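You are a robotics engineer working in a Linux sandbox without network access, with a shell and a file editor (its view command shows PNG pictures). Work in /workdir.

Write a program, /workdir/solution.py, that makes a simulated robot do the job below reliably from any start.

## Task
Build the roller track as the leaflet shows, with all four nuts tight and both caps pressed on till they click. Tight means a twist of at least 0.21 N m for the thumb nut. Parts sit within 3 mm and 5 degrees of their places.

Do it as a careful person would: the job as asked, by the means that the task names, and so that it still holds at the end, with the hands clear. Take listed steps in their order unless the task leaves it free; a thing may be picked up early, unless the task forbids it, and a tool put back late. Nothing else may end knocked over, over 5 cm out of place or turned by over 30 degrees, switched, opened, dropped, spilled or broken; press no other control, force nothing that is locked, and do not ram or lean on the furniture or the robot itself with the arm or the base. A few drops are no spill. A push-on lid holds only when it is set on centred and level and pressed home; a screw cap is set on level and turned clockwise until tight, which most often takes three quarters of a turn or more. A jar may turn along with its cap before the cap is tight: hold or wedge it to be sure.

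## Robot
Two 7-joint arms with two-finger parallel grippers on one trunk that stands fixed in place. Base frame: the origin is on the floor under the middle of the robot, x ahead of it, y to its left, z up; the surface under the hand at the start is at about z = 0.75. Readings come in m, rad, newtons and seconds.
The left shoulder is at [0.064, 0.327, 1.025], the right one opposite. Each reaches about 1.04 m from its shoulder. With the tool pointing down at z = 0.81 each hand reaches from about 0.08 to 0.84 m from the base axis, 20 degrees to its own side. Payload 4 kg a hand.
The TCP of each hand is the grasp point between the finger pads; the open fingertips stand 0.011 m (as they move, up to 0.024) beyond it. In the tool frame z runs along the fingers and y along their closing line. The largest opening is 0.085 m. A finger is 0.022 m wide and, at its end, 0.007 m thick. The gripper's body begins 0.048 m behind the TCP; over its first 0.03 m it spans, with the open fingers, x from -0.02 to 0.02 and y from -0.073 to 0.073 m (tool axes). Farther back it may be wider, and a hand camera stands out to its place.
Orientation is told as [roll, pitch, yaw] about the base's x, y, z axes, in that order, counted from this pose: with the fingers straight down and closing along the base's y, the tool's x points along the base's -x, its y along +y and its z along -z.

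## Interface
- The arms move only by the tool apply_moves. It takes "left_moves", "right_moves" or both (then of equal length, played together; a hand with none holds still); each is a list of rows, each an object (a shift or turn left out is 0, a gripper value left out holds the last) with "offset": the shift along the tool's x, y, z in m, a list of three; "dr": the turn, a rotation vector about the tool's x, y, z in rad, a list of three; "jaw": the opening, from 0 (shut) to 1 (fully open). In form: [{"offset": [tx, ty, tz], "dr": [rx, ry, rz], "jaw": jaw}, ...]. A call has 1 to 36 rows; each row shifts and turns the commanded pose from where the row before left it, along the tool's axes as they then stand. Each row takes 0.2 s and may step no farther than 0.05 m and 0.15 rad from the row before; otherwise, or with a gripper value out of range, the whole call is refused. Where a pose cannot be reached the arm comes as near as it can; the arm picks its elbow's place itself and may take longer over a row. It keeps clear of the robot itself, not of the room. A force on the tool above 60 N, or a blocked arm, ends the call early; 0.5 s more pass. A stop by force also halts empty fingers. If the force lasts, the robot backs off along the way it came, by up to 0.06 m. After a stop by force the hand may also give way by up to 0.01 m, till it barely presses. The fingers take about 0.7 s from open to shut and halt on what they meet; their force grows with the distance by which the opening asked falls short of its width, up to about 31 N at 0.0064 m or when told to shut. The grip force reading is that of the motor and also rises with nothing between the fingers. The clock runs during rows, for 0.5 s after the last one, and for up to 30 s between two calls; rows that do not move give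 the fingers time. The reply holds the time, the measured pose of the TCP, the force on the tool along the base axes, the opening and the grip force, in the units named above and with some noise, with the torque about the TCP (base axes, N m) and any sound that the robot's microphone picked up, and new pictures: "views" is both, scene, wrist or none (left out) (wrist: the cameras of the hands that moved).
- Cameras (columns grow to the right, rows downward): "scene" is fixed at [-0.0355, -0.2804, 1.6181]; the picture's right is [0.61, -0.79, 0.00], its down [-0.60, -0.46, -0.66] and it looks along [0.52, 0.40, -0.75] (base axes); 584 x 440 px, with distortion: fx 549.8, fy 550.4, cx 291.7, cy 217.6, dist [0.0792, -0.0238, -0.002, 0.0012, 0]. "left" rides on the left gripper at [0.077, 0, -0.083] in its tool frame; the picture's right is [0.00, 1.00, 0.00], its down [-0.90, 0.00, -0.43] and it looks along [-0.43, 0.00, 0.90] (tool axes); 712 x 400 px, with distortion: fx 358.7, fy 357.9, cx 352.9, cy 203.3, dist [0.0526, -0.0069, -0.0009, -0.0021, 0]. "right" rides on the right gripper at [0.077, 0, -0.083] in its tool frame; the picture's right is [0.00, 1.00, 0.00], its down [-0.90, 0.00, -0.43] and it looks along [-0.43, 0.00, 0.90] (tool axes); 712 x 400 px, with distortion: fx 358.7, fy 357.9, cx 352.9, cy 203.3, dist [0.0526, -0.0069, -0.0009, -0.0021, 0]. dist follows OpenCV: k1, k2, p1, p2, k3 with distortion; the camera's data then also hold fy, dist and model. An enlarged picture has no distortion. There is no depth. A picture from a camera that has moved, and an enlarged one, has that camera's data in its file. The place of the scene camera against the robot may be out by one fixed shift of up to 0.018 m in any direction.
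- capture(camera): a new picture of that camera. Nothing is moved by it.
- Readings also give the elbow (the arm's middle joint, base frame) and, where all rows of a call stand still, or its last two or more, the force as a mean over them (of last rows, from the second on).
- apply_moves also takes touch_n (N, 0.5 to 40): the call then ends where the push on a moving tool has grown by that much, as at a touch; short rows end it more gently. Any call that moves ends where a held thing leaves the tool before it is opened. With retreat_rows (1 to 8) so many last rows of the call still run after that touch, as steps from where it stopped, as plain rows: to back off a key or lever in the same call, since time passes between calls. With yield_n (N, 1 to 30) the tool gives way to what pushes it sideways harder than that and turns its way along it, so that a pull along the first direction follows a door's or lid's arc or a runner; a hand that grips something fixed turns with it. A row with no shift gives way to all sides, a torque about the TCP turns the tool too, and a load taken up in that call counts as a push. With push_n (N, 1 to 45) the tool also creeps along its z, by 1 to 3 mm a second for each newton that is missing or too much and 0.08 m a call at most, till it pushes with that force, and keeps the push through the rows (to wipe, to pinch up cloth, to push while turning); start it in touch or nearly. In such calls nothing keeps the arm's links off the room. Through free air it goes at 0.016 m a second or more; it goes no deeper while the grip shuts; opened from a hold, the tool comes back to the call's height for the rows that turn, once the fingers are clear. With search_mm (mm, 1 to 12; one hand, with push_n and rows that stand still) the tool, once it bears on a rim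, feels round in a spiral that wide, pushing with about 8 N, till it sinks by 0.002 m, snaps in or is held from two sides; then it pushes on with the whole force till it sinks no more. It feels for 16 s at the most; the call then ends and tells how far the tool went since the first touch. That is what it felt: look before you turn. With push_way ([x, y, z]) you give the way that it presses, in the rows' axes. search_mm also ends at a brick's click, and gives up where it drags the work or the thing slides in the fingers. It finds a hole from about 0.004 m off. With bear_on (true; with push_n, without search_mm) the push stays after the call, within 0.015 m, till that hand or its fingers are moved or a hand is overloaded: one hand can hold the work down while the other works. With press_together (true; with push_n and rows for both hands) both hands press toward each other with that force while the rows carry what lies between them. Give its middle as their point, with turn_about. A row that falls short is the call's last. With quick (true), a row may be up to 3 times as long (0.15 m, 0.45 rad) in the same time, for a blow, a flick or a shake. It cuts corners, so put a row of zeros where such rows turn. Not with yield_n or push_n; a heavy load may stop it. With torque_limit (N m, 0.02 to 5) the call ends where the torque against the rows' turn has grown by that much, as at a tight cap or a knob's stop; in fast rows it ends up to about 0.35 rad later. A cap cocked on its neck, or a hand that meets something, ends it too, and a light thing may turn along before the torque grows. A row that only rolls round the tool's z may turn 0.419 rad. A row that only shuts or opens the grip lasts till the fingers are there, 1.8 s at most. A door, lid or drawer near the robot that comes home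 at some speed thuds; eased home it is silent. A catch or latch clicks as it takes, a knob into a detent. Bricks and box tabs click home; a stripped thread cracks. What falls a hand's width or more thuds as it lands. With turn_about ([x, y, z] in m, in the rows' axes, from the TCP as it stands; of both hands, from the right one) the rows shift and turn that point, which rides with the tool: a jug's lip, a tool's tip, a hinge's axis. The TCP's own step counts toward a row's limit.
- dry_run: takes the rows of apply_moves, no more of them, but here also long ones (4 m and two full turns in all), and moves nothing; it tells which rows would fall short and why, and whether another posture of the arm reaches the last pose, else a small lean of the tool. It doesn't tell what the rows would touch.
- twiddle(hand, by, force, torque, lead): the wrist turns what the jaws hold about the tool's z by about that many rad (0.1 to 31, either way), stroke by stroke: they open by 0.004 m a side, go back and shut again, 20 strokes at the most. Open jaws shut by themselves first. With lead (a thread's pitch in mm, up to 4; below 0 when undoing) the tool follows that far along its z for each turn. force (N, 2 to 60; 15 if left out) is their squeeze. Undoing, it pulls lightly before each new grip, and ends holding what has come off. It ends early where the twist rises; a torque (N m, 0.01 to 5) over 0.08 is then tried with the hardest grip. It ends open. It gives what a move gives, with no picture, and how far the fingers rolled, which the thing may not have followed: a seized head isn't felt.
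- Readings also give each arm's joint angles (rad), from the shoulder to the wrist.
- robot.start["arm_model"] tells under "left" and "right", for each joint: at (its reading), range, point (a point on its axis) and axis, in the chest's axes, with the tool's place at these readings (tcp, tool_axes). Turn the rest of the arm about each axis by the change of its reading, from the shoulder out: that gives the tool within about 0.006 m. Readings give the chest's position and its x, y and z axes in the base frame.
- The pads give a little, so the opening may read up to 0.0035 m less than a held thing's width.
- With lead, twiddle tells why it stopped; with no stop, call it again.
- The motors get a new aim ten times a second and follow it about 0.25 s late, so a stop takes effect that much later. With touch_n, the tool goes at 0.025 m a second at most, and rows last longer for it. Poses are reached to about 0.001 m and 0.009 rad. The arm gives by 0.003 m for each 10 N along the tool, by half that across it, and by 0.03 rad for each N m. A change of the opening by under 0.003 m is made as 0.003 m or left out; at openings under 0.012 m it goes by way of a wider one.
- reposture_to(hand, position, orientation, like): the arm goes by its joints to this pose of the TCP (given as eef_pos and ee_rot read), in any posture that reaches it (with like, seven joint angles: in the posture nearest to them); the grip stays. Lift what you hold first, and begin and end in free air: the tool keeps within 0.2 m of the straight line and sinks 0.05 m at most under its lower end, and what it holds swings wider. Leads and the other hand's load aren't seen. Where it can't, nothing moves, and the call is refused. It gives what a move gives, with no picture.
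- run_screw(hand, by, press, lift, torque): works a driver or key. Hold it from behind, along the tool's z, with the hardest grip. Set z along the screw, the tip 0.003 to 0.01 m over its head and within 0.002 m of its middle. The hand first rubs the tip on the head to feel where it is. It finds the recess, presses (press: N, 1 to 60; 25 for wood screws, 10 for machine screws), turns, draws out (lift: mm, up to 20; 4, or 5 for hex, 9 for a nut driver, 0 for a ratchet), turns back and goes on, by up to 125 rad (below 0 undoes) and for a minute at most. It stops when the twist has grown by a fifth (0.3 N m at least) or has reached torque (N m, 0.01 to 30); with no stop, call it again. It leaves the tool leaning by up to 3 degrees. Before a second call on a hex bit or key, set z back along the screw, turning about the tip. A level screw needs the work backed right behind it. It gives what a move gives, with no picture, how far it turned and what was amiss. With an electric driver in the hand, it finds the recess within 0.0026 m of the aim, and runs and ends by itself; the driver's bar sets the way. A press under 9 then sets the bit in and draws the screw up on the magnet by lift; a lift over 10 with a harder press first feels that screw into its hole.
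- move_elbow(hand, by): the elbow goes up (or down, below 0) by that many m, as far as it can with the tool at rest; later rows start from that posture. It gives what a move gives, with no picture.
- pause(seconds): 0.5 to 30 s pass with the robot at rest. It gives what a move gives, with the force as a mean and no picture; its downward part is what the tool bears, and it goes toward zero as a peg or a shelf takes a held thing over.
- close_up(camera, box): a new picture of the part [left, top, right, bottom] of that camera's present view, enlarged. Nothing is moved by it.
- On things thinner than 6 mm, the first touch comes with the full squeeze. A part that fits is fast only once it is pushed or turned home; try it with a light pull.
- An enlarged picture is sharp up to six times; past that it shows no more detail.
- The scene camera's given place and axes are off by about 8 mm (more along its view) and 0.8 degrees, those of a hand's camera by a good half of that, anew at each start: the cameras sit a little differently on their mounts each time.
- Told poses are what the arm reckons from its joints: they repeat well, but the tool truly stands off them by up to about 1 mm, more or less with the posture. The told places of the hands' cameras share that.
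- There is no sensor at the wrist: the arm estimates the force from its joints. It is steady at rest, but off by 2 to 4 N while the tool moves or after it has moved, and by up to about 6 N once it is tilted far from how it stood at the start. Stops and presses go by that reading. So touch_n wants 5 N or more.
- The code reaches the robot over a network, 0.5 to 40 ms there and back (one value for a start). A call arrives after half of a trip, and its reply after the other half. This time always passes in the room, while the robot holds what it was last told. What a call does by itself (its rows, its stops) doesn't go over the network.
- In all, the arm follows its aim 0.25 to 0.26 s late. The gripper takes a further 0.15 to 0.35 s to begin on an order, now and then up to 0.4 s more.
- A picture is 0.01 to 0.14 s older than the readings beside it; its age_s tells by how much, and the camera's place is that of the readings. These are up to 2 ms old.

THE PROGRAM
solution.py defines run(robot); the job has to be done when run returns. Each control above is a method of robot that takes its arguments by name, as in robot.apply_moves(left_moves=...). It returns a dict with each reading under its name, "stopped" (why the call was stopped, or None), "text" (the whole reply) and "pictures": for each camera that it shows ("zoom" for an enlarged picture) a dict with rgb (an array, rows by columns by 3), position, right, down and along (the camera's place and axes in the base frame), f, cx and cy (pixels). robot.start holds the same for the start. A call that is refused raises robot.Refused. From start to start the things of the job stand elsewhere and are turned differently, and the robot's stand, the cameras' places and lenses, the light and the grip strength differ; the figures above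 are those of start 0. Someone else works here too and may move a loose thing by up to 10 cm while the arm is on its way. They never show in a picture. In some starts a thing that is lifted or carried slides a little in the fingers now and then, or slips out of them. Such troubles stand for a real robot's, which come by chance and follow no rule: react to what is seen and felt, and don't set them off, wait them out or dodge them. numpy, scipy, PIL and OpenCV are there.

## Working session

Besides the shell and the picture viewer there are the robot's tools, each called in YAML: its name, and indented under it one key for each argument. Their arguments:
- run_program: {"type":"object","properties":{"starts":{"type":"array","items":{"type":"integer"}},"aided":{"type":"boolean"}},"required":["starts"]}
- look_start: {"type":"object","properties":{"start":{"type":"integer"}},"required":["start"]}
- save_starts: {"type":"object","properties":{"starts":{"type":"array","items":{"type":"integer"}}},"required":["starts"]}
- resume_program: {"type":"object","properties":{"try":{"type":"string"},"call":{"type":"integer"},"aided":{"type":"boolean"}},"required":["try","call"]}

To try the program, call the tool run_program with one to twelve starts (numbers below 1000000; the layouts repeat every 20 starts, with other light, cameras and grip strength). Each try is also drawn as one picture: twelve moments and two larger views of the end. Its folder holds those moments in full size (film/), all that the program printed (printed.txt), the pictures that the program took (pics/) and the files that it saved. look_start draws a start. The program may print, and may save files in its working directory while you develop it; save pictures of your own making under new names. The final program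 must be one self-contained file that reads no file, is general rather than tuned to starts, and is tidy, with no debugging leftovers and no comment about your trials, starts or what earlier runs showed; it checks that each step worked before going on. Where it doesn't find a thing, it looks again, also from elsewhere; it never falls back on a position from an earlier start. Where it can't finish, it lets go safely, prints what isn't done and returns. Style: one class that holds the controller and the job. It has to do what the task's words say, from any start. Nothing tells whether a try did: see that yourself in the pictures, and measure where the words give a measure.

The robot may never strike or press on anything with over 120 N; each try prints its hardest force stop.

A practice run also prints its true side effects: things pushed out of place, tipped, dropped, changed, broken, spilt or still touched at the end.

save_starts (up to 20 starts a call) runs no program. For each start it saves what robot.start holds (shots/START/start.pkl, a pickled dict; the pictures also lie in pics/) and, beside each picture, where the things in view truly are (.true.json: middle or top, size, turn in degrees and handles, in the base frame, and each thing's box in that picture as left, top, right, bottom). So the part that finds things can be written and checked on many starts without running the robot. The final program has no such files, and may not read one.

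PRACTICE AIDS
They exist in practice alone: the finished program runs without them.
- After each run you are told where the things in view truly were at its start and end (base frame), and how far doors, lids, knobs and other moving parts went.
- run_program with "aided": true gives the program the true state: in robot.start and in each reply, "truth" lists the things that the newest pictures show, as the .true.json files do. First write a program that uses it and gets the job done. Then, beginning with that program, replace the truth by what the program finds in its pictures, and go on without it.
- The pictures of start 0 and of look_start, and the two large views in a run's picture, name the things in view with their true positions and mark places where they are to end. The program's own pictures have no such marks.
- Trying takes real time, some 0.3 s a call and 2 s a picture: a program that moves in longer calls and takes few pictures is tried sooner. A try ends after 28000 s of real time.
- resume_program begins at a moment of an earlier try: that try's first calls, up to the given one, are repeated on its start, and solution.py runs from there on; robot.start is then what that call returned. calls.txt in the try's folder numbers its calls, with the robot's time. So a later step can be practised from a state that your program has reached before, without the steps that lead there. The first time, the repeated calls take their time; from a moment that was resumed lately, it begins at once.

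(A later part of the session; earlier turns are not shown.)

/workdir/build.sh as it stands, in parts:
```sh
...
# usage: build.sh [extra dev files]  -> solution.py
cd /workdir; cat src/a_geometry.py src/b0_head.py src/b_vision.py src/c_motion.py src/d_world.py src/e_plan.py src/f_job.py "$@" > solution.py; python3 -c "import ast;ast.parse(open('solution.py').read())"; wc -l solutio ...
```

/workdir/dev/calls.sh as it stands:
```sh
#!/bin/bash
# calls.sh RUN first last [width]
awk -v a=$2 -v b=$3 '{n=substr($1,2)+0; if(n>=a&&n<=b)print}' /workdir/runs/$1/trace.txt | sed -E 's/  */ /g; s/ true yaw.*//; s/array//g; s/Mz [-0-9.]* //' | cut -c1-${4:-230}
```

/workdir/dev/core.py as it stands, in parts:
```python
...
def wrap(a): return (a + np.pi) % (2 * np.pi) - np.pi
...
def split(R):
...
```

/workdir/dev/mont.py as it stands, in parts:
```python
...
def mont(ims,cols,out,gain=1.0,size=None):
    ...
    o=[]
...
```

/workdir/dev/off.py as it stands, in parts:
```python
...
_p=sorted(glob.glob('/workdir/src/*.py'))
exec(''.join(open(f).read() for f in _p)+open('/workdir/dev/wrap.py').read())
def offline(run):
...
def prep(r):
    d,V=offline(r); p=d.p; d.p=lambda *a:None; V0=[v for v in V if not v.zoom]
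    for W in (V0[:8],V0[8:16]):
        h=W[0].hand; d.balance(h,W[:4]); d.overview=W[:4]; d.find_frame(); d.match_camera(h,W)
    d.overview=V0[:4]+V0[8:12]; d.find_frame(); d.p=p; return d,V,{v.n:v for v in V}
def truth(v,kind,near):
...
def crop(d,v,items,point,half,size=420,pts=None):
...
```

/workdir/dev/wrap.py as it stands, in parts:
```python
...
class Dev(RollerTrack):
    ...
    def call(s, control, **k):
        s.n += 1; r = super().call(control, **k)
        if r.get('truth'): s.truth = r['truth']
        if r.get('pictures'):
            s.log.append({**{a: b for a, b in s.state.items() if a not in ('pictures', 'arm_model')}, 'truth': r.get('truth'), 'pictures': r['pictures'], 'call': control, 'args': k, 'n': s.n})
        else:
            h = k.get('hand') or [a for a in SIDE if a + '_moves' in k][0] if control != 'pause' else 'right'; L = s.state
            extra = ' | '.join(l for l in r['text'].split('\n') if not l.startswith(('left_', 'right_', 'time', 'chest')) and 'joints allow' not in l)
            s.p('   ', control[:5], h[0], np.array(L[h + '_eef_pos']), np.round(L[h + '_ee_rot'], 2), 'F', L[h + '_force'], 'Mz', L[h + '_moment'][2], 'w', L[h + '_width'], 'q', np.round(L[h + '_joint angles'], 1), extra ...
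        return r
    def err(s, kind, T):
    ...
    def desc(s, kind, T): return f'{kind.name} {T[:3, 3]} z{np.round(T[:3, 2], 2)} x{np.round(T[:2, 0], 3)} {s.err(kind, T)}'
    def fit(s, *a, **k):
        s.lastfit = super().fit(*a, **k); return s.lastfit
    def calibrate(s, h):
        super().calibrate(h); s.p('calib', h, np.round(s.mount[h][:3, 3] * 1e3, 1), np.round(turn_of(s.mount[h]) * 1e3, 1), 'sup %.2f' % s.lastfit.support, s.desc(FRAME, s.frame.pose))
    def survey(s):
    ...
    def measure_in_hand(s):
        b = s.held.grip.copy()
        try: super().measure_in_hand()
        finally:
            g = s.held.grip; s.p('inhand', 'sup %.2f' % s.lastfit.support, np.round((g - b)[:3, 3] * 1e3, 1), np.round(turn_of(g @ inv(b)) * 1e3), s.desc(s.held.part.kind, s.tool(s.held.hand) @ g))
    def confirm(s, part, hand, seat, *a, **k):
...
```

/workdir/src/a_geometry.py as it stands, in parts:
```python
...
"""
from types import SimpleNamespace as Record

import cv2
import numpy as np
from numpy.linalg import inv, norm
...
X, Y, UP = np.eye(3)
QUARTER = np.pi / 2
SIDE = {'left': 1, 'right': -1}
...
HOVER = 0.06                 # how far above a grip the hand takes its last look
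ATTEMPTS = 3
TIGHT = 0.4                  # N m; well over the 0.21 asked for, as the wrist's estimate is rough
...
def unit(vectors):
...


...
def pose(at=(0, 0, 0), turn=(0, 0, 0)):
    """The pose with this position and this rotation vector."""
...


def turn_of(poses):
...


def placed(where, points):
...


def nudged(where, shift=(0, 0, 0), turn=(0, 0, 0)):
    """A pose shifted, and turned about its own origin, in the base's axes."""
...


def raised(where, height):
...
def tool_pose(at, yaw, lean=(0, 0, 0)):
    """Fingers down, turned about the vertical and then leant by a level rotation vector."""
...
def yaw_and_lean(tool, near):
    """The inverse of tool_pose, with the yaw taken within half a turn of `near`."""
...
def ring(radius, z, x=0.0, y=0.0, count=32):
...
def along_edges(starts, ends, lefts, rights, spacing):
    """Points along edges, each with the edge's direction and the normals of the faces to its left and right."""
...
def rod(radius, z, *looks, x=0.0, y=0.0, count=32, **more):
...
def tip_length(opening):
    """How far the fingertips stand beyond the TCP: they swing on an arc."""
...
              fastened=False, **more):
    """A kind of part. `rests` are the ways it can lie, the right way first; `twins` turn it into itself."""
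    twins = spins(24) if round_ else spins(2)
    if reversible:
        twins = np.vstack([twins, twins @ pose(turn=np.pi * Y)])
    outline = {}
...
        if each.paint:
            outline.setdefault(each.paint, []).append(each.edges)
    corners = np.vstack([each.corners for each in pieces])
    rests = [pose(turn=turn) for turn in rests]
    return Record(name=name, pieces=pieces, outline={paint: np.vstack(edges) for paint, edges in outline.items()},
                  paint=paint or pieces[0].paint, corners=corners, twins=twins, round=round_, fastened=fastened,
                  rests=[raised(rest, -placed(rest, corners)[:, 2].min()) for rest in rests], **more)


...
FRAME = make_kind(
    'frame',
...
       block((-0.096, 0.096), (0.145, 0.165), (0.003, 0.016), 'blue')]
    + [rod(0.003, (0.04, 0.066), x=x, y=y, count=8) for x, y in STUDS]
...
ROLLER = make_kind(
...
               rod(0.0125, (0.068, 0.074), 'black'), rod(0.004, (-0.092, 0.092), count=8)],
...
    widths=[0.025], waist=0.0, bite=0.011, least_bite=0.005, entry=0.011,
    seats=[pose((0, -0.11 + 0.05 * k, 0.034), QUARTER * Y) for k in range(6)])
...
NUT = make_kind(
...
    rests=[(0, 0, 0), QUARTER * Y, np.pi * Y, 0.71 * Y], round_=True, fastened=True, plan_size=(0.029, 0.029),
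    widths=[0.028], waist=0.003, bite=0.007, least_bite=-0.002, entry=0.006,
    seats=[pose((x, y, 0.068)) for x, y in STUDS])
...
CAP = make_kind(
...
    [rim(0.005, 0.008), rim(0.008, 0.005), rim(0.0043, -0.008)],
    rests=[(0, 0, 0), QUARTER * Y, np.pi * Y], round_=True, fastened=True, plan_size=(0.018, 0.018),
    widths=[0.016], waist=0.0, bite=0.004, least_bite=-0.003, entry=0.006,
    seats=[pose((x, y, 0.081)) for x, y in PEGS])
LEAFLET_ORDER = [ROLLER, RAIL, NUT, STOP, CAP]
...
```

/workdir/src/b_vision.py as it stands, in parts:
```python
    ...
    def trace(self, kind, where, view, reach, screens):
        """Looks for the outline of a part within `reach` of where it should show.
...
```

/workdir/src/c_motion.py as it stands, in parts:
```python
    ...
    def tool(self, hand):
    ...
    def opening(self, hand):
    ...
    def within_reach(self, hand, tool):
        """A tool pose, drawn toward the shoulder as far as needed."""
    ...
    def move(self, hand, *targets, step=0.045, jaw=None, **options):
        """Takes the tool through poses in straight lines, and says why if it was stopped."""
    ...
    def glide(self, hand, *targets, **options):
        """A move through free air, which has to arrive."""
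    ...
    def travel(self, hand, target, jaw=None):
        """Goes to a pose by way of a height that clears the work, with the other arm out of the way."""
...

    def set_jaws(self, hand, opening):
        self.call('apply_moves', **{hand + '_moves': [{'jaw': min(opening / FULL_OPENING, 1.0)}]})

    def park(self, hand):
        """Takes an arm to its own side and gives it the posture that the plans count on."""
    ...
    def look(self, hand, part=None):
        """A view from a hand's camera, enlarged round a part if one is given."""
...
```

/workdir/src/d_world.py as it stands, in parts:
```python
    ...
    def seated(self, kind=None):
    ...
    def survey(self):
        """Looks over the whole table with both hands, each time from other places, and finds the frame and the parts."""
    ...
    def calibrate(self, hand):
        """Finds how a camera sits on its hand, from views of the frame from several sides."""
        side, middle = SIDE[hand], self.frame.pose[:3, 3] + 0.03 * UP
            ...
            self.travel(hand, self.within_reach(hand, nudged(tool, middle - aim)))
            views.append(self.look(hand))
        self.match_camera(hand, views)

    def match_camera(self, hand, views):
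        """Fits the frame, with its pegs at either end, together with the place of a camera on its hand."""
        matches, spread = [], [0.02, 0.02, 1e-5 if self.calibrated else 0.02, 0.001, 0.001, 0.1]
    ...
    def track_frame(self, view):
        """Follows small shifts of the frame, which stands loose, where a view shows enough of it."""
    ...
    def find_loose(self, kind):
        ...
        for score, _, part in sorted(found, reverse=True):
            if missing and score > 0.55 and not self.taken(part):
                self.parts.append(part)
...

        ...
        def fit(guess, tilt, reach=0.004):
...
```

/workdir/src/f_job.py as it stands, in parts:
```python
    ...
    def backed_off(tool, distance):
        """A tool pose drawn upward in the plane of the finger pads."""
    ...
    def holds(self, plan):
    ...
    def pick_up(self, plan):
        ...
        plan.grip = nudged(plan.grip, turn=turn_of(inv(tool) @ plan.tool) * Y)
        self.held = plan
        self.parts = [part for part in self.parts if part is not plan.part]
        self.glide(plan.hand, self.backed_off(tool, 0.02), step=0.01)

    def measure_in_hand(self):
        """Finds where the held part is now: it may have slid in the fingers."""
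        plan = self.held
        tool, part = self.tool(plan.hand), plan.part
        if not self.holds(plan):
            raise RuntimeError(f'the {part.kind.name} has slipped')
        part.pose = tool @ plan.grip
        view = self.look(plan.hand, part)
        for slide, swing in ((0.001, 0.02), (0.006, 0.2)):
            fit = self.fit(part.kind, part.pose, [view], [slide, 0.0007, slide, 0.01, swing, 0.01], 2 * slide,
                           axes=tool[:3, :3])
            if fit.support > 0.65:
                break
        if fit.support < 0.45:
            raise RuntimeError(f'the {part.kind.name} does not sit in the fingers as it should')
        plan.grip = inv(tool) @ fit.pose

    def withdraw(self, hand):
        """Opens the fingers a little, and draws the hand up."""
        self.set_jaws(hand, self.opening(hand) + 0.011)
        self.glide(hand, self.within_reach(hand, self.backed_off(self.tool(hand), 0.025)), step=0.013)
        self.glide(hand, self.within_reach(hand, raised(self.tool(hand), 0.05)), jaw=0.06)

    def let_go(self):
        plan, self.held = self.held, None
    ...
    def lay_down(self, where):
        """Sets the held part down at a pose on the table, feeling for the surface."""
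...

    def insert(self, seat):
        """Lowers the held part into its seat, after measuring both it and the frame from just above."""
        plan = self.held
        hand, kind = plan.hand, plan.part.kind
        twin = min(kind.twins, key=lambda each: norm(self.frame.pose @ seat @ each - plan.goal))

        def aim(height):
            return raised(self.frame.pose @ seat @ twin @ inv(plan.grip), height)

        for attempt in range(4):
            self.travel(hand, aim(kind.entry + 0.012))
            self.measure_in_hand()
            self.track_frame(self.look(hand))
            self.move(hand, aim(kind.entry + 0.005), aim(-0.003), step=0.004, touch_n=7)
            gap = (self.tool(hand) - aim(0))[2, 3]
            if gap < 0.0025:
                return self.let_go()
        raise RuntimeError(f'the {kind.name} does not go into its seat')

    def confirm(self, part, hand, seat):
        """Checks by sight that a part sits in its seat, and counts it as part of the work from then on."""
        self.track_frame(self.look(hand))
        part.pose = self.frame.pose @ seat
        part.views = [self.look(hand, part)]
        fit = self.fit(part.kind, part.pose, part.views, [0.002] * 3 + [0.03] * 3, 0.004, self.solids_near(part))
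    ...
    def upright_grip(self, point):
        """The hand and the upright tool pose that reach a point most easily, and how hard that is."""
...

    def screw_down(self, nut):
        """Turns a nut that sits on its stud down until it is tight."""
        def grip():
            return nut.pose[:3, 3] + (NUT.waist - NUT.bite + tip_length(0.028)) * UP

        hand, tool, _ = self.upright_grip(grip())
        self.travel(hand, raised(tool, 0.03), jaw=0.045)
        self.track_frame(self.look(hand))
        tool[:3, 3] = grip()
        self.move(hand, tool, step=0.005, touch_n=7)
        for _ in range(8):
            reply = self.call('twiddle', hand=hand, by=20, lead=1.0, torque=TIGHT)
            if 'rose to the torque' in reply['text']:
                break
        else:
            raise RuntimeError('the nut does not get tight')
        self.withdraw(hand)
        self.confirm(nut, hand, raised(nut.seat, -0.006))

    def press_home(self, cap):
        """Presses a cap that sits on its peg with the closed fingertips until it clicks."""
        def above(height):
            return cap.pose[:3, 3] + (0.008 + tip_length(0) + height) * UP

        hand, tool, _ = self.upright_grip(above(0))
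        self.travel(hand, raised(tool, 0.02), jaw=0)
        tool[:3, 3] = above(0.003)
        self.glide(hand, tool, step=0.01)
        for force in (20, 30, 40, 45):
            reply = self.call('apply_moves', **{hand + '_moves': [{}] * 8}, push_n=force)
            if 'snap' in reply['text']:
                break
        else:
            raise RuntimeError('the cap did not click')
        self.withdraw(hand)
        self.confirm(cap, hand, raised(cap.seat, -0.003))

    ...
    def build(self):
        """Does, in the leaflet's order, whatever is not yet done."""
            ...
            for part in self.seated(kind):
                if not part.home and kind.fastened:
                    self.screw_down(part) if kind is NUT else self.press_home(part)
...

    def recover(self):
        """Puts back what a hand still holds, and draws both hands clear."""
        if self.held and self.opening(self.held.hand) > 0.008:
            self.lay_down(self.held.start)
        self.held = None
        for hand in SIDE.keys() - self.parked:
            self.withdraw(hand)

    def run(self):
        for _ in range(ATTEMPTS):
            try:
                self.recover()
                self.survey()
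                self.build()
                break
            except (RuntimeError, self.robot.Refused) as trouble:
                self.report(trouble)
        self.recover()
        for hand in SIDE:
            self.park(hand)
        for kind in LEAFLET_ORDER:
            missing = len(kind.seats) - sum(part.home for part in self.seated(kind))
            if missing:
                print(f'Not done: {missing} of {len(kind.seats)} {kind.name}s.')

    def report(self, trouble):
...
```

```bash
cd /workdir && sed -i 's/score > 0.55 and/score > (0.42 if kind is ROLLER else 0.55) and/' src/d_world.py && cat > /tmp/t10.py <<'EOF'
exec(open('/workdir/dev/off.py').read())
ims=[]
for r in ('010_start8','010_start3'):
    d,V,N=prep(r); d.p=lambda *a:None; print(r,d.err(FRAME,d.frame.pose)[:24])
    for l in open(f'/workdir/runs/{r}/trace.txt'):
        w=l.split()
        if len(w)>3 and w[2]=='inhand' and ('roller' in l or 'cap' in l or 'nut' in l):
            k=ROLLER if 'roller' in l else CAP if 'cap' in l else NUT; v=N[int(w[0][1:])]; t=truth(v,k,v.tool[:3,3]); c=np.array(t['centre'])
            T=pose(c+[0,0,-.001],turn_of(v.tool@pose(turn=QUARTER*Y))) if k is ROLLER else pose(c+[0,0,-.001])
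            if k is ROLLER: T=nudged(T,turn=v.tool[:3,1]*np.arcsin(T[2,2])*np.sign(T[:3,2]@v.tool[:3,0])*-1)
            f=d.fit(k,T,[v],[.001,.0007,.001,.01,.01,.005],.003,axes=v.tool[:3,:3])
            print(k.name[:3],v.n,'%.2f'%f.support,np.round((f.pose[:3,3]-c)@v.tool[:3,:3]*1e3,1),np.round(turn_of(f.pose@inv(T))@v.tool[:3,:3]*1e3),end=' | ' if v.n%2 else '\n')
            if v.n in(50,141,415): ims.append(crop(d,v,[(k,f.pose)],placed(v.tool,np.array([.07,0,.012])) if k is ROLLER else c,.022 if k is ROLLER else .014))
mont(ims,3,'/tmp/a.png')
EOF
python3 /tmp/t10.py
```

```text
010_start8 err [-0.3 -0.6 -0.5] tru
rol 50 0.74 [-0.1  0.3  0.7] [0. 8. 2.]
rol 67 0.72 [-1.3  0.5  1.3] [-0. -9.  2.] | rol 84 0.69 [-1.   0.6  1.4] [ -0. -10.   2.]
rol 101 0.73 [-0.8  0.5  1.3] [-0. -9.  2.] | rol 105 0.77 [-1.5  0.6  1.2] [-0. -7.  2.] | rol 122 0.74 [-1.7  1.2  1.2] [ 3. -6.  4.]
rol 141 0.66 [-0.3  0.5  0.9] [-1.  2.  2.] | thu 192 0.71 [-0.2  1.5  0.6] [1. 1. 0.]
thu 209 0.76 [-0.4  1.2 -0. ] [ 1.  1. -0.] | thu 226 0.75 [-0.6 -0.5 -0.1] [ 0.  0. -0.]
thu 243 0.84 [ 0.1 -0.1 -0. ] [-1. -0.  0.] | thu 247 0.84 [ 0.5 -1.   0.3] [-1.  1.  0.] | thu 251 0.81 [-0.  -0.4  0.1] [-0.  2.  0.] | thu 255 0.84 [ 0.3 -0.8  0. ] [-0.  1.  0.] | thu 293 0.75 [ 1.6 -0.8  0.4] [-1. -3.  0.] | thu 297 0.79 [ 1.4 -0.3  0.5] [-0. -1.  0.] | cap 415 0.61 [-0.1  2.3  0.9] [3. 2. 0.] | 010_start3 err [ 0.5  0.7 -1.1] tru
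rol 51 0.74 [ 0.2 -0.1  1.1] [ 0. -1.  2.] | rol 68 0.84 [ 1.2 -0.2  1. ] [ 0.  4. -0.]
rol 72 0.62 [-0.3 -0.3  1.5] [ 0. -3. -1.]
rol 76 0.76 [ 0.6 -0.1  1.1] [ 0. -0. -0.]
rol 80 0.65 [-0.2 -0.2  1.4] [ 0. -3. -1.]
rol 120 0.66 [ 0.5 -0.   0.7] [0. 2. 0.]
rol 124 0.65 [-0.5 -0.1  1.4] [-0. -4. -0.]
rol 128 0.68 [ 0.4 -0.2  1.3] [-0. -2. -0.]
rol 132 0.59 [-0.8 -0.2  1.1] [ 0.  5. -0.]
rol 172 0.85 [ 0.9 -0.   1. ] [0. 3. 0.]
rol 189 0.69 [ 0.6 -0.3  0.6] [-0. 12. -1.] | rol 206 0.72 [ 0.  -0.3  1.4] [ -0. -13.  -1.]
rol 223 0.62 [-0.5 -0.3  1.5] [-0. -3. -1.] | rol 227 0.62 [-0.3 -0.3  1.5] [-0. -3. -1.] | rol 231 0.72 [ 0.9 -0.4  0.8] [ 0.  2. -1.] | rol 235 0.71 [ 0.1 -0.3  1.3] [-0. -2. -0.] | 
```

View /tmp/a.png

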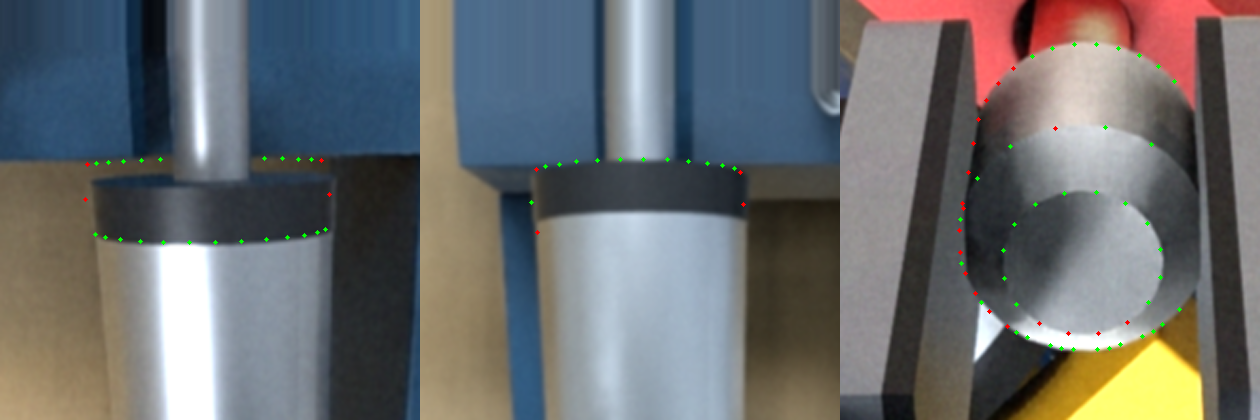

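```bash
cd /workdir && cat > dev/sub.py <<'EOF'
def sub(p,*pairs):
    p='/workdir/'+p; s=open(p).read()
    for a,b in pairs:
        assert a in s,(p,a); s=s.replace(a,b)
    open(p,'w').write(s)
def redef(p,name,new):
    """replace method/function `name` (up to next def/decorator/section at the same indent) by new text"""
    import re
    p='/workdir/'+p; s=open(p).read()
    m=re.search(r'^( *)(@staticmethod\n *)?def '+name+r'\(',s,re.M); ind=m.group(1)
    e=re.search(r'^\n+(?=%s(def |@|# ---)|\S)'%ind,s[m.end():],re.M); end=m.end()+e.start() if e else len(s)
    open(p,'w').write(s[:m.start()]+new.strip('\n')+'\n'+s[end:])
EOF
python3 - <<'EOF'
exec(open('/workdir/dev/sub.py').read())
redef('src/a_geometry.py','rim','''
def rim(radius, z, x=0.0, girdle=False):
    """A circle that shows as a step in brightness: on a part's upper (z above 0) or lower side, or round its girth."""
    count = 32 if girdle else 16
    corners = ring(radius / np.cos(np.pi / count), z, x, count=count)
    ends = np.roll(corners, -1, 0)
    facing = unit(np.cross(ends - corners, UP)) if girdle else np.sign(z) * UP
    return Record(paint='rim', edges=along_edges(corners, ends, facing, 0 * UP, 1))
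''')
sub('src/a_geometry.py',("rod(0.004, (-0.092, 0.092), count=8)],\n","rod(0.004, (-0.092, 0.092), count=8)],\n    [rim(0.0125, z, girdle=True) for z in (-0.068, 0.068)],\n"),("ATTEMPTS = 3","ATTEMPTS = 5"))
sub('src/d_world.py',("""            views.append(self.look(hand))
        self.match_camera""","""            views.append(self.look(hand))
        for twist in (1.5 * np.pi, 0.5 * np.pi):
            self.travel(hand, self.within_reach(hand, tool_pose(middle + 0.09 * UP, bearing + twist)))
            views.append(self.look(hand))
        self.match_camera"""))
J='src/f_job.py'
sub(J,("        self.held = plan\n","        plan.measured, self.held = plan.grip, plan\n"))
redef(J,'measure_in_hand','''
    def measure_in_hand(self):
        """Finds where the held part is now: it may have slid in the fingers."""
        plan = self.held
        tool, part = self.tool(plan.hand), plan.part
        if not self.holds(plan):
            raise RuntimeError(f'the {part.kind.name} has slipped')
        part.pose = tool @ plan.grip
        view = self.look(plan.hand, part)
        near, far = (self.fit(part.kind, part.pose, [view], [slide, 0.0007, slide, 0.01, swing, 0.005], reach, axes=tool[:3, :3])
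                     for slide, swing, reach in ((0.0008, 0.01, 0.003), (0.006, 0.2, 0.012)))
        fit = far if far.support > near.support + 0.15 else near
        if fit.support < 0.4:
            raise RuntimeError(f'the {part.kind.name} does not sit in the fingers as it should')
        plan.grip = inv(tool) @ fit.pose
''')
sub(J,("plan.measured, self.held = plan.grip, plan","self.held = plan"))
redef(J,'withdraw','''
    def withdraw(self, hand):
        """Opens the fingers a little, and draws the hand up."""
        self.set_jaws(hand, self.opening(hand) + 0.011)
        self.move(hand, self.within_reach(hand, self.backed_off(self.tool(hand), 0.025)), step=0.013)
        self.move(hand, self.within_reach(hand, raised(self.tool(hand), 0.05)), jaw=0.06)
''')
redef(J,'insert','''
    def insert(self, seat):
        """Lowers the held part into its seat, after measuring both it and the frame from just above."""
        plan = self.held
        hand, kind = plan.hand, plan.part.kind
        twin = min(kind.twins, key=lambda each: norm(self.frame.pose @ seat @ each - plan.goal))

        def aim(height):
            return raised(self.frame.pose @ seat @ twin @ inv(plan.grip), height)

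        def gap():
            return (self.tool(hand) - aim(0))[2, 3]

        for _ in range(4):
            self.travel(hand, aim(kind.entry + 0.012))
            self.measure_in_hand()
            self.track_frame(self.look(hand))
            self.move(hand, aim(kind.entry + 0.005), aim(-0.004), step=0.004, touch_n=7)
            if gap() > 0.003 and kind is not ROLLER and self.holds(plan):
                self.push(hand, 8, search_mm=2.5)
            if abs(gap()) < 0.003 and self.holds(plan):
                return self.let_go()
        raise RuntimeError(f'the {kind.name} does not go into its seat')
''')
sub('src/c_motion.py',("    def set_jaws(",'''    def push(self, hand, force, **options):
        """Presses straight down with a force, and gives the reply's text."""
        way = (-UP @ self.tool(hand)[:3, :3]).tolist()
        return self.call('apply_moves', **{hand + '_moves': [{}] * 8}, push_n=force, push_way=way, **options)['text']

    def set_jaws('''))
redef(J,'screw_down','''
    def screw_down(self, nut):
        """Turns a nut that sits on its stud down until it is tight."""
        def grip():
            return nut.pose[:3, 3] + (tip_length(0.028) - 0.005 - PITCH * min(turned / (2 * np.pi), 4)) * UP

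        turned = 0.0
        hand, tool, _ = self.upright_grip(grip())
        self.travel(hand, raised(tool, 0.03), jaw=0.045)
        self.track_frame(self.look(hand))
        for _ in range(8):
            self.move(hand, tool_pose(grip(), yaw_and_lean(self.tool(hand), 0)[0]), step=0.005, touch_n=7)
            text = self.call('twiddle', hand=hand, by=20, lead=1000 * PITCH, torque=TIGHT)['text']
            turned += abs(float(re.search(r'rolled: *(\\S+)', text)[1]))
            if 'rose to the torque' in text:
                break
        else:
            raise RuntimeError('the nut does not get tight')
        self.withdraw(hand)
        self.confirm(nut, hand, pose((*nut.seat[:2, 3], NUT.home)))
''')
redef(J,'press_home','''
    def press_home(self, cap):
        """Presses a cap that sits on its peg with the closed fingertips until it clicks."""
        def above(height):
            return cap.pose[:3, 3] + (0.008 + tip_length(0) + height) * UP

        hand, tool, _ = self.upright_grip(above(0))
        self.travel(hand, raised(tool, 0.02), jaw=0)
        tool[:3, 3] = above(0.003)
        self.glide(hand, tool, step=0.01)
        if not any('snap' in self.push(hand, force) for force in (20, 30, 40, 45)):
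            raise RuntimeError('the cap did not click')
        self.move(hand, raised(self.tool(hand), 0.01))
        self.withdraw(hand)
        self.confirm(cap, hand, pose((*cap.seat[:2, 3], CAP.home)))
''')
sub('src/a_geometry.py',("round_=True, fastened=True, plan_size=(0.029","round_=True, home=0.062, plan_size=(0.029"),("round_=True, fastened=True, plan_size=(0.018","round_=True, home=0.078, plan_size=(0.018"),
("fastened=False, **more","home=None, **more"),("fastened=fastened","home=home"),("import cv2\n","import cv2\n"),("from types import","import re\nfrom types import"),("ATTEMPTS =","PITCH = 0.001                # of the studs' thread\nATTEMPTS ="))
sub(J,("and kind.fastened:","and kind.home:"))
redef(J,'recover','''
    def recover(self):
        """Puts back what a hand still holds, and draws both hands clear."""
        self.call('pause', seconds=1)
        try:
            if self.held and self.opening(self.held.hand) > 0.008:
                self.lay_down(self.held.start)
        except RuntimeError as trouble:
            self.report(trouble)
        self.held = None
        for hand in SIDE.keys() - self.parked:
            self.withdraw(hand)
''')
redef(J,'run','''
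    def run(self):
        for _ in range(ATTEMPTS):
            try:
                self.survey()
                self.build()
                break
            except (RuntimeError, self.robot.Refused) as trouble:
                self.report(trouble)
                self.recover()
        for hand in SIDE:
            self.park(hand)
        for kind in LEAFLET_ORDER:
            missing = len(kind.seats) - sum(part.home for part in self.seated(kind))
            if missing:
                print(f'Not done: {missing} of {len(kind.seats)} {kind.name}s.')
''')
sub('dev/wrap.py',("    def fit(s, *a, **k):\n        s.lastfit = super().fit(*a, **k); return s.lastfit","    def fit(s, *a, **k):\n        s.prevfit = getattr(s, 'lastfit', None); s.lastfit = super().fit(*a, **k); return s.lastfit"),
("s.p('inhand', 'sup %.2f' % s.lastfit.support","s.p('inhand', 'sup %.2f/%.2f' % (s.prevfit.support, s.lastfit.support)"),
("'sup %.2f' % s.lastfit.support, s.desc(FRAME","'sup %.2f' % max(s.lastfit.support, 0), s.desc(FRAME"),
("h = k.get('hand') or [a for a in SIDE if a + '_moves' in k][0] if control != 'pause' else 'right'","h = 'right' if control == 'pause' else k.get('hand') or [a for a in SIDE if a + '_moves' in k][0]"))
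sub('dev/off.py',("for W in (V0[:8],V0[8:16]):","m=[i for i,v in enumerate(V0) if v.hand!=V0[0].hand][0]\n    for W in (V0[:m],V0[m:2*m]):"),("V0[:4]+V0[8:12]","V0[:4]+V0[m:m+4]"))
EOF
tail -22 src/f_job.py | head -8; ./build.sh dev/wrap.py; python3 /tmp/t10.py | head -5
```

```text
    def run(self):
        for _ in range(ATTEMPTS):
            try:
                self.survey()
                self.build()
                break
            except (RuntimeError, self.robot.Refused) as trouble:
                self.report(trouble)
1168 solution.py
010_start8 err [-0.3 -0.6 -0.5] tru
rol 50 0.80 [-0.2  0.3  0.7] [0. 9. 3.]
rol 67 0.78 [-1.2  0.5  1.3] [ -0. -10.   2.] | rol 84 0.76 [-0.9  0.7  1.4] [ -0. -10.   3.]
rol 101 0.80 [-0.8  0.5  1.3] [-0. -9.  2.] | rol 105 0.82 [-1.5  0.6  1.2] [-0. -7.  2.] | rol 122 0.79 [-1.7  1.2  1.3] [ 3. -7.  4.]
rol 141 0.68 [0.2 0.5 1.3] [-1. -2.  1.] | thu 192 0.71 [-0.2  1.5  0.6] [1. 1. 0.]
```

```bash
cd /workdir && wc -l src/* solution.py && cat build.sh && cat src/a_geometry.py src/b0_head.py
```

```text
   281 src/a_geometry.py
    23 src/b0_head.py
   158 src/b_vision.py
   125 src/c_motion.py
   164 src/d_world.py
   111 src/e_plan.py
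   245 src/f_job.py
  1168 solution.py
  2275 total
#!/bin/bash
# usage: build.sh [extra dev files]  -> solution.py
cd /workdir; cat src/a_geometry.py src/b0_head.py src/b_vision.py src/c_motion.py src/d_world.py src/e_plan.py src/f_job.py "$@" > solution.py; python3 -c "import ast;ast.parse(open('solution.py').read())"; wc -l solution.py
"""Builds the roller track: six rollers, two guide rails, four thumb nuts, the end stop and two caps.

Each part is found in the hand cameras' pictures by fitting the outline of its known shape, is gripped in a way that
suits both where it lies and where it belongs, is measured again in the fingers, and is looked at once it is in place.
Poses are 4 x 4 matrices; lengths are in metres and angles in radians.
"""
import re
from types import SimpleNamespace as Record

import cv2
import numpy as np
from numpy.linalg import inv, norm
from scipy.linalg import block_diag
from scipy.spatial.transform import Rotation

X, Y, UP = np.eye(3)
QUARTER = np.pi / 2
SIDE = {'left': 1, 'right': -1}
FINGERS_DOWN = np.diag([-1.0, 1.0, -1.0, 1.0])
FULL_OPENING = 0.085
TABLE = 0.75                 # about; the true height is measured
CELL = 0.003                 # of the top views and the height map
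TRAVEL = 0.145               # height of the TCP over the work surface between places
HOVER = 0.06                 # how far above a grip the hand takes its last look
PITCH = 0.001                # of the studs' thread
ATTEMPTS = 5
TIGHT = 0.4                  # N m; well over the 0.21 asked for, as the wrist's estimate is rough


# ---------------------------------------------------------------- poses

def unit(vectors):
    return vectors / (norm(vectors, axis=-1, keepdims=True) + 1e-12)


def dot(a, b):
    return np.sum(a * b, axis=-1)


def ramp(value, zero, one):
    return np.clip((value - zero) / (one - zero), 0, 1)


def pose(at=(0, 0, 0), turn=(0, 0, 0)):
    """The pose with this position and this rotation vector."""
    result = np.eye(4)
    result[:3, :3], result[:3, 3] = Rotation.from_rotvec(np.array(turn, float)).as_matrix(), at
    return result


def turn_of(poses):
    return Rotation.from_matrix(poses[..., :3, :3]).as_rotvec()


def placed(where, points):
    return points @ where[:3, :3].T + where[:3, 3]


def nudged(where, shift=(0, 0, 0), turn=(0, 0, 0)):
    """A pose shifted, and turned about its own origin, in the base's axes."""
    return pose(where[:3, 3] + shift, turn) @ pose(-where[:3, 3]) @ where


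def raised(where, height):
    return pose(height * UP) @ where


def tool_pose(at, yaw, lean=(0, 0, 0)):
    """Fingers down, turned about the vertical and then leant by a level rotation vector."""
    return pose(at, lean) @ pose(turn=yaw * UP) @ FINGERS_DOWN


def righting(axis):
    """The rotation vector that takes the vertical to this direction."""
    about = np.cross(UP, axis)
    return unit(about) * np.arctan2(norm(about), axis[2])


def yaw_and_lean(tool, near):
    """The inverse of tool_pose, with the yaw taken within half a turn of `near`."""
    lean = righting(-tool[:3, 2])
    level = pose(turn=-lean) @ tool @ FINGERS_DOWN
    return near + (np.arctan2(level[1, 0], level[0, 0]) - near + np.pi) % (2 * np.pi) - np.pi, lean


def spins(count, axis=UP):
    return np.array([pose(turn=axis * 2 * np.pi * k / count) for k in range(count)])


# ---------------------------------------------------------------- shapes

def ring(radius, z, x=0.0, y=0.0, count=32):
    angle = np.arange(count) * 2 * np.pi / count
    return np.column_stack([x + radius * np.cos(angle), y + radius * np.sin(angle), np.full(count, z)])


def along_edges(starts, ends, lefts, rights, spacing):
    """Points along edges, each with the edge's direction and the normals of the faces to its left and right."""
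    rows = []
    for start, end, left, right in zip(*np.broadcast_arrays(starts, ends, lefts, rights)):
        count = max(1, round(norm(end - start) / spacing))
        rows += [[start + (end - start) * (k + 0.5) / count, unit(end - start), left, right] for k in range(count)]
    return np.array(rows)


def piece(low, high, paint=None, spacing=0.004):
    """A convex solid between two rings of corners. Its outline is looked for where it has a paint."""
    next_low, next_high = np.roll(low, -1, 0), np.roll(high, -1, 0)
    sides = unit(np.cross(next_low - low, high - low))
    normals = np.vstack([sides, -UP, UP])
    faces = np.column_stack([normals, dot(normals, np.vstack([low, low[0], high[0]]))])
    edges = paint and np.vstack([along_edges(low, high, np.roll(sides, 1, 0), sides, spacing),
                                 along_edges(high, next_high, UP, sides, spacing),
                                 along_edges(low, next_low, sides, -UP, spacing)])
    return Record(faces=faces, corners=np.vstack([low, high]), paint=paint, edges=edges)


def block(x, y, z, *looks, **more):
    (x0, x1), (y0, y1) = sorted(x), sorted(y)
    return piece(*[np.array([[x0, y0, h], [x1, y0, h], [x1, y1, h], [x0, y1, h]]) for h in z], *looks, **more)


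def rod(radius, z, *looks, x=0.0, y=0.0, count=32, **more):
    return piece(*[ring(radius, h, x, y, count) for h in z], *looks, **more)


def rim(radius, z, x=0.0, girdle=False):
    """A circle that shows as a step in brightness: on a part's upper (z above 0) or lower side, or round its girth."""
    count = 32 if girdle else 16
    corners = ring(radius / np.cos(np.pi / count), z, x, count=count)
    ends = np.roll(corners, -1, 0)
    facing = unit(np.cross(ends - corners, UP)) if girdle else np.sign(z) * UP
    return Record(paint='rim', edges=along_edges(corners, ends, facing, 0 * UP, 1))


def faces_at(where, solid):
    normals = solid.faces[:, :3] @ where[:3, :3].T
    return np.column_stack([normals, solid.faces[:, 3] + normals @ where[:3, 3]])


def span(faces, origins, ways, margin=0.0):
    """At which t the lines origin + t * way enter and leave a convex solid; they miss it if entry comes last."""
    speed = ways @ faces[:, :3].T
    speed = np.where(abs(speed) < 1e-9, 1e-9, speed)
    t = (faces[:, 3] + margin - origins @ faces[:, :3].T) / speed
    return np.where(speed < 0, t, -np.inf).max(-1), np.where(speed > 0, t, np.inf).min(-1)


def tip_length(opening):
    """How far the fingertips stand beyond the TCP: they swing on an arc."""
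    return np.sqrt(0.057 ** 2 - (opening / 2 - 0.006) ** 2) - 0.033


def finger_blocks(opening):
    half, tip = opening / 2, tip_length(opening)
    return [block((-wide, wide), (side * (half + inner), side * min(half + outer, 0.075)), (tip - back, tip - front))
            for side in (-1, 1) for wide, inner, outer, front, back in
            ((0.011, 0, 0.008, 0, 0.038), (0.011, 0.004, 0.014, 0.012, 0.05),
             (0.016, 0.004, 0.03, 0.044, 0.064), (0.02, 0.004, 0.042, 0.062, 0.08))]


def filling(blocks, spacing):
    """Points that fill upright blocks."""
    grids = [np.meshgrid(*[np.linspace(low, high, int((high - low) / spacing) + 2)
                           for low, high in zip(each.corners.min(0), each.corners.max(0))]) for each in blocks]
    return np.vstack([np.stack(grid, -1).reshape(-1, 3) for grid in grids])


HAND_BODY = filling([block((-0.024, 0.024), (-0.077, 0.077), (-0.08, -0.045)),
                     block((-0.046, 0.046), (-0.05, 0.05), (-0.2, -0.08)),
                     block((0.03, 0.102), (-0.05, 0.05), (-0.125, -0.066))], 0.01)


# ---------------------------------------------------------------- the kit

def make_kind(name, pieces, rims=(), rests=((0, 0, 0),), round_=False, reversible=False, paint=None,
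              home=None, **more):
    """A kind of part. `rests` are the ways it can lie, the right way first; `twins` turn it into itself."""
    twins = spins(24) if round_ else spins(2)
    if reversible:
        twins = np.vstack([twins, twins @ pose(turn=np.pi * Y)])
    outline = {}
    for each in [*pieces, *rims]:
        if each.paint:
            outline.setdefault(each.paint, []).append(each.edges)
    corners = np.vstack([each.corners for each in pieces])
    rests = [pose(turn=turn) for turn in rests]
    return Record(name=name, pieces=pieces, outline={paint: np.vstack(edges) for paint, edges in outline.items()},
                  paint=paint or pieces[0].paint, corners=corners, twins=twins, round=round_, home=home,
                  rests=[raised(rest, -placed(rest, corners)[:, 2].min()) for rest in rests], **more)


STUDS = [(x, y) for y in (-0.085, 0.115) for x in (-0.085, 0.085)]
PEGS = [(x, -0.153) for x in (-0.045, 0.045)]

# The frame's origin is on the surface under its middle; x runs across it and y along it, away from the pegs.
FRAME = make_kind(
    'frame',
    [block((side * 0.076, side * 0.097), (-0.165, 0.165), (0.004, 0.04), 'blue', spacing=0.005) for side in (-1, 1)]
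    + [block((-0.096, 0.096), (-0.165, -0.141), (0.004, 0.04), 'blue'),
       block((-0.096, 0.096), (0.145, 0.165), (0.003, 0.016), 'blue')]
    + [rod(0.003, (0.04, 0.066), x=x, y=y, count=8) for x, y in STUDS]
    + [rod(0.004, (0.04, 0.079), x=x, y=y, count=8) for x, y in PEGS],
    plan_size=(0.194, 0.33))
SHADE = block((-0.078, 0.078), (-0.036, 0.036), (0, 0.03))

# `widths` are gripped across the part's y (and z); the fingertips reach `bite` past `waist`, at least `least_bite`;
# `entry` is how far above its seat the part first meets the frame.
ROLLER = make_kind(
    'roller', [rod(0.012, (-0.068, 0.068)), rod(0.0125, (-0.074, -0.068), 'black'),
               rod(0.0125, (0.068, 0.074), 'black'), rod(0.004, (-0.092, 0.092), count=8)],
    [rim(0.0125, z, girdle=True) for z in (-0.068, 0.068)],
    rests=[QUARTER * Y], round_=True, reversible=True, paint='steel', plan_size=(0.136, 0.022),
    widths=[0.025], waist=0.0, bite=0.011, least_bite=0.005, entry=0.011,
    seats=[pose((0, -0.11 + 0.05 * k, 0.034), QUARTER * Y) for k in range(6)])
RAIL = make_kind(
    'guide rail', [block((-0.145, 0.145), (-0.0095, 0.0095), (-0.007, 0.007), 'yellow', spacing=0.005)],
    [rim(0.0036, z, x) for z in (-0.007, 0.007) for x in (-0.1, 0.1)],
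    rests=[(0, 0, 0), QUARTER * X], reversible=True, plan_size=(0.29, 0.022),
    widths=[0.019], waist=0.0, bite=0.0045, least_bite=-0.003, entry=0.026,
    seats=[pose((x, 0.015, 0.047), QUARTER * UP) for x in (-0.085, 0.085)])
NUT = make_kind(
    'thumb nut', [rod(0.0139, (-0.002, 0.008), 'black'), rod(0.007, (-0.008, -0.001), 'black', count=16)],
    [rim(0.0032, 0.008), rim(0.0032, -0.008)],
    rests=[(0, 0, 0), QUARTER * Y, np.pi * Y, 0.71 * Y], round_=True, home=0.062, plan_size=(0.029, 0.029),
    widths=[0.028], waist=0.003, bite=0.007, least_bite=-0.002, entry=0.006,
    seats=[pose((x, y, 0.068)) for x, y in STUDS])
STOP = make_kind(
    'end stop', [block((-0.068, 0.068), (-0.01, 0.01), (-0.015, 0.015), 'red')],
    [rim(0.0047, z, x) for z in (-0.015, 0.015) for x in (-0.045, 0.045)],
    rests=[(0, 0, 0), QUARTER * Y, QUARTER * X], reversible=True, plan_size=(0.138, 0.03),
    widths=[0.02, 0.03], waist=0.0, bite=0.006, least_bite=-0.006, entry=0.039,
    seats=[pose((0, -0.153, 0.055))])
CAP = make_kind(
    'cap', [rod(0.008, (-0.008, 0.005), 'steel'), piece(ring(0.008, 0.005), ring(0.005, 0.008), 'steel')],
    [rim(0.005, 0.008), rim(0.008, 0.005), rim(0.0043, -0.008)],
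    rests=[(0, 0, 0), QUARTER * Y, np.pi * Y], round_=True, home=0.078, plan_size=(0.018, 0.018),
    widths=[0.016], waist=0.0, bite=0.004, least_bite=-0.003, entry=0.006,
    seats=[pose((x, y, 0.081)) for x, y in PEGS])
LEAFLET_ORDER = [ROLLER, RAIL, NUT, STOP, CAP]


# ---------------------------------------------------------------- pictures

def likeness(rgb, paint):
    """How much each colour looks like a paint, from 0 to 1. Colours are scaled so that bare wood is (1.1, 1, 0.8)."""
    red, green, blue = np.moveaxis(np.log(rgb + 0.06), -1, 0)
    cool, light = blue - red, rgb[..., 1]
    neutral = ramp(cool, -0.27, 0.02) * ramp(cool, 0.6, 0.4)
    if paint == 'blue':
        return 0.6 * ramp(cool, -0.28, 0.1) + 0.4 * ramp(cool, 0.2, 0.6)
    if paint == 'yellow':
        return ramp(cool, -0.5, -0.9) * ramp(green - red, -0.65, -0.45)
    if paint == 'red':
        return ramp(green - red, -0.35, -0.7)
    if paint == 'black':
        return ramp(light, 0.95, 0.55) * ramp(cool, -0.33, -0.1) * ramp(cool, 0.65, 0.45)
    if paint == 'steel':
        return neutral * ramp(light, 0.3, 1.2)
    return red + green + blue


def project(view, camera, points):
    """The pixels at which points show, and their depths."""
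    local = (points - camera[:3, 3]) @ camera[:3, :3]
    depth = np.maximum(local[..., 2], 1e-3)
    x, y = local[..., 0] / depth, local[..., 1] / depth
    k1, k2, p1, p2 = view.lens[:4]
    square = np.minimum(x * x + y * y, 2.5)
    swell = 1 + k1 * square + k2 * square ** 2
    bent = np.stack([x * swell + 2 * p1 * x * y + p2 * (square + 2 * x * x),
                     y * swell + p1 * (square + 2 * y * y) + 2 * p2 * x * y], -1)
    return (bent * view.focal + view.middle).astype(np.float32), depth


def inside(view, pixels, margin=3):
    return np.all((pixels > margin) & (pixels < np.array(view.rgb.shape[1::-1]) - 1 - margin), axis=-1)


def sample(picture, pixels):
    return cv2.remap(picture, pixels, None, cv2.INTER_LINEAR, borderMode=cv2.BORDER_REPLICATE)


class RollerTrack:
    """Drives the robot through the job. A step that goes wrong raises RuntimeError and is tried afresh."""

    def __init__(self, robot):
        self.robot, self.state = robot, robot.start
        joints = {hand: np.array(robot.start['arm_model'][hand]['point']) for hand in SIDE}
        self.shoulder = {hand: robot.start['chest position'] + points[1] @ np.array(robot.start['chest axes'])
                         for hand, points in joints.items()}
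        links = np.diff([*joints['left'][1::2], robot.start['arm_model']['left']['tcp']], axis=0)
        self.upper_arm, self.forearm, self.hand_length = norm(links, axis=1)
        self.mount = {hand: np.eye(4) for hand in SIDE}
        self.gain, self.calibrated = {}, set()
        self.on_tool = {hand: inv(self.tool(hand)) @ self.make_view(hand, self.state['pictures'][hand]).told for hand in SIDE}
        self.grid = np.dstack(np.meshgrid(np.arange(0.2, 0.98, CELL), np.arange(-0.66, 0.66, CELL), indexing='ij'))
        self.surface = TABLE
        self.overview, self.surveys = [], 0
        self.back_edge = 0.0
        self.frame, self.parts = None, []
        self.held = None
        self.parked = set()
```

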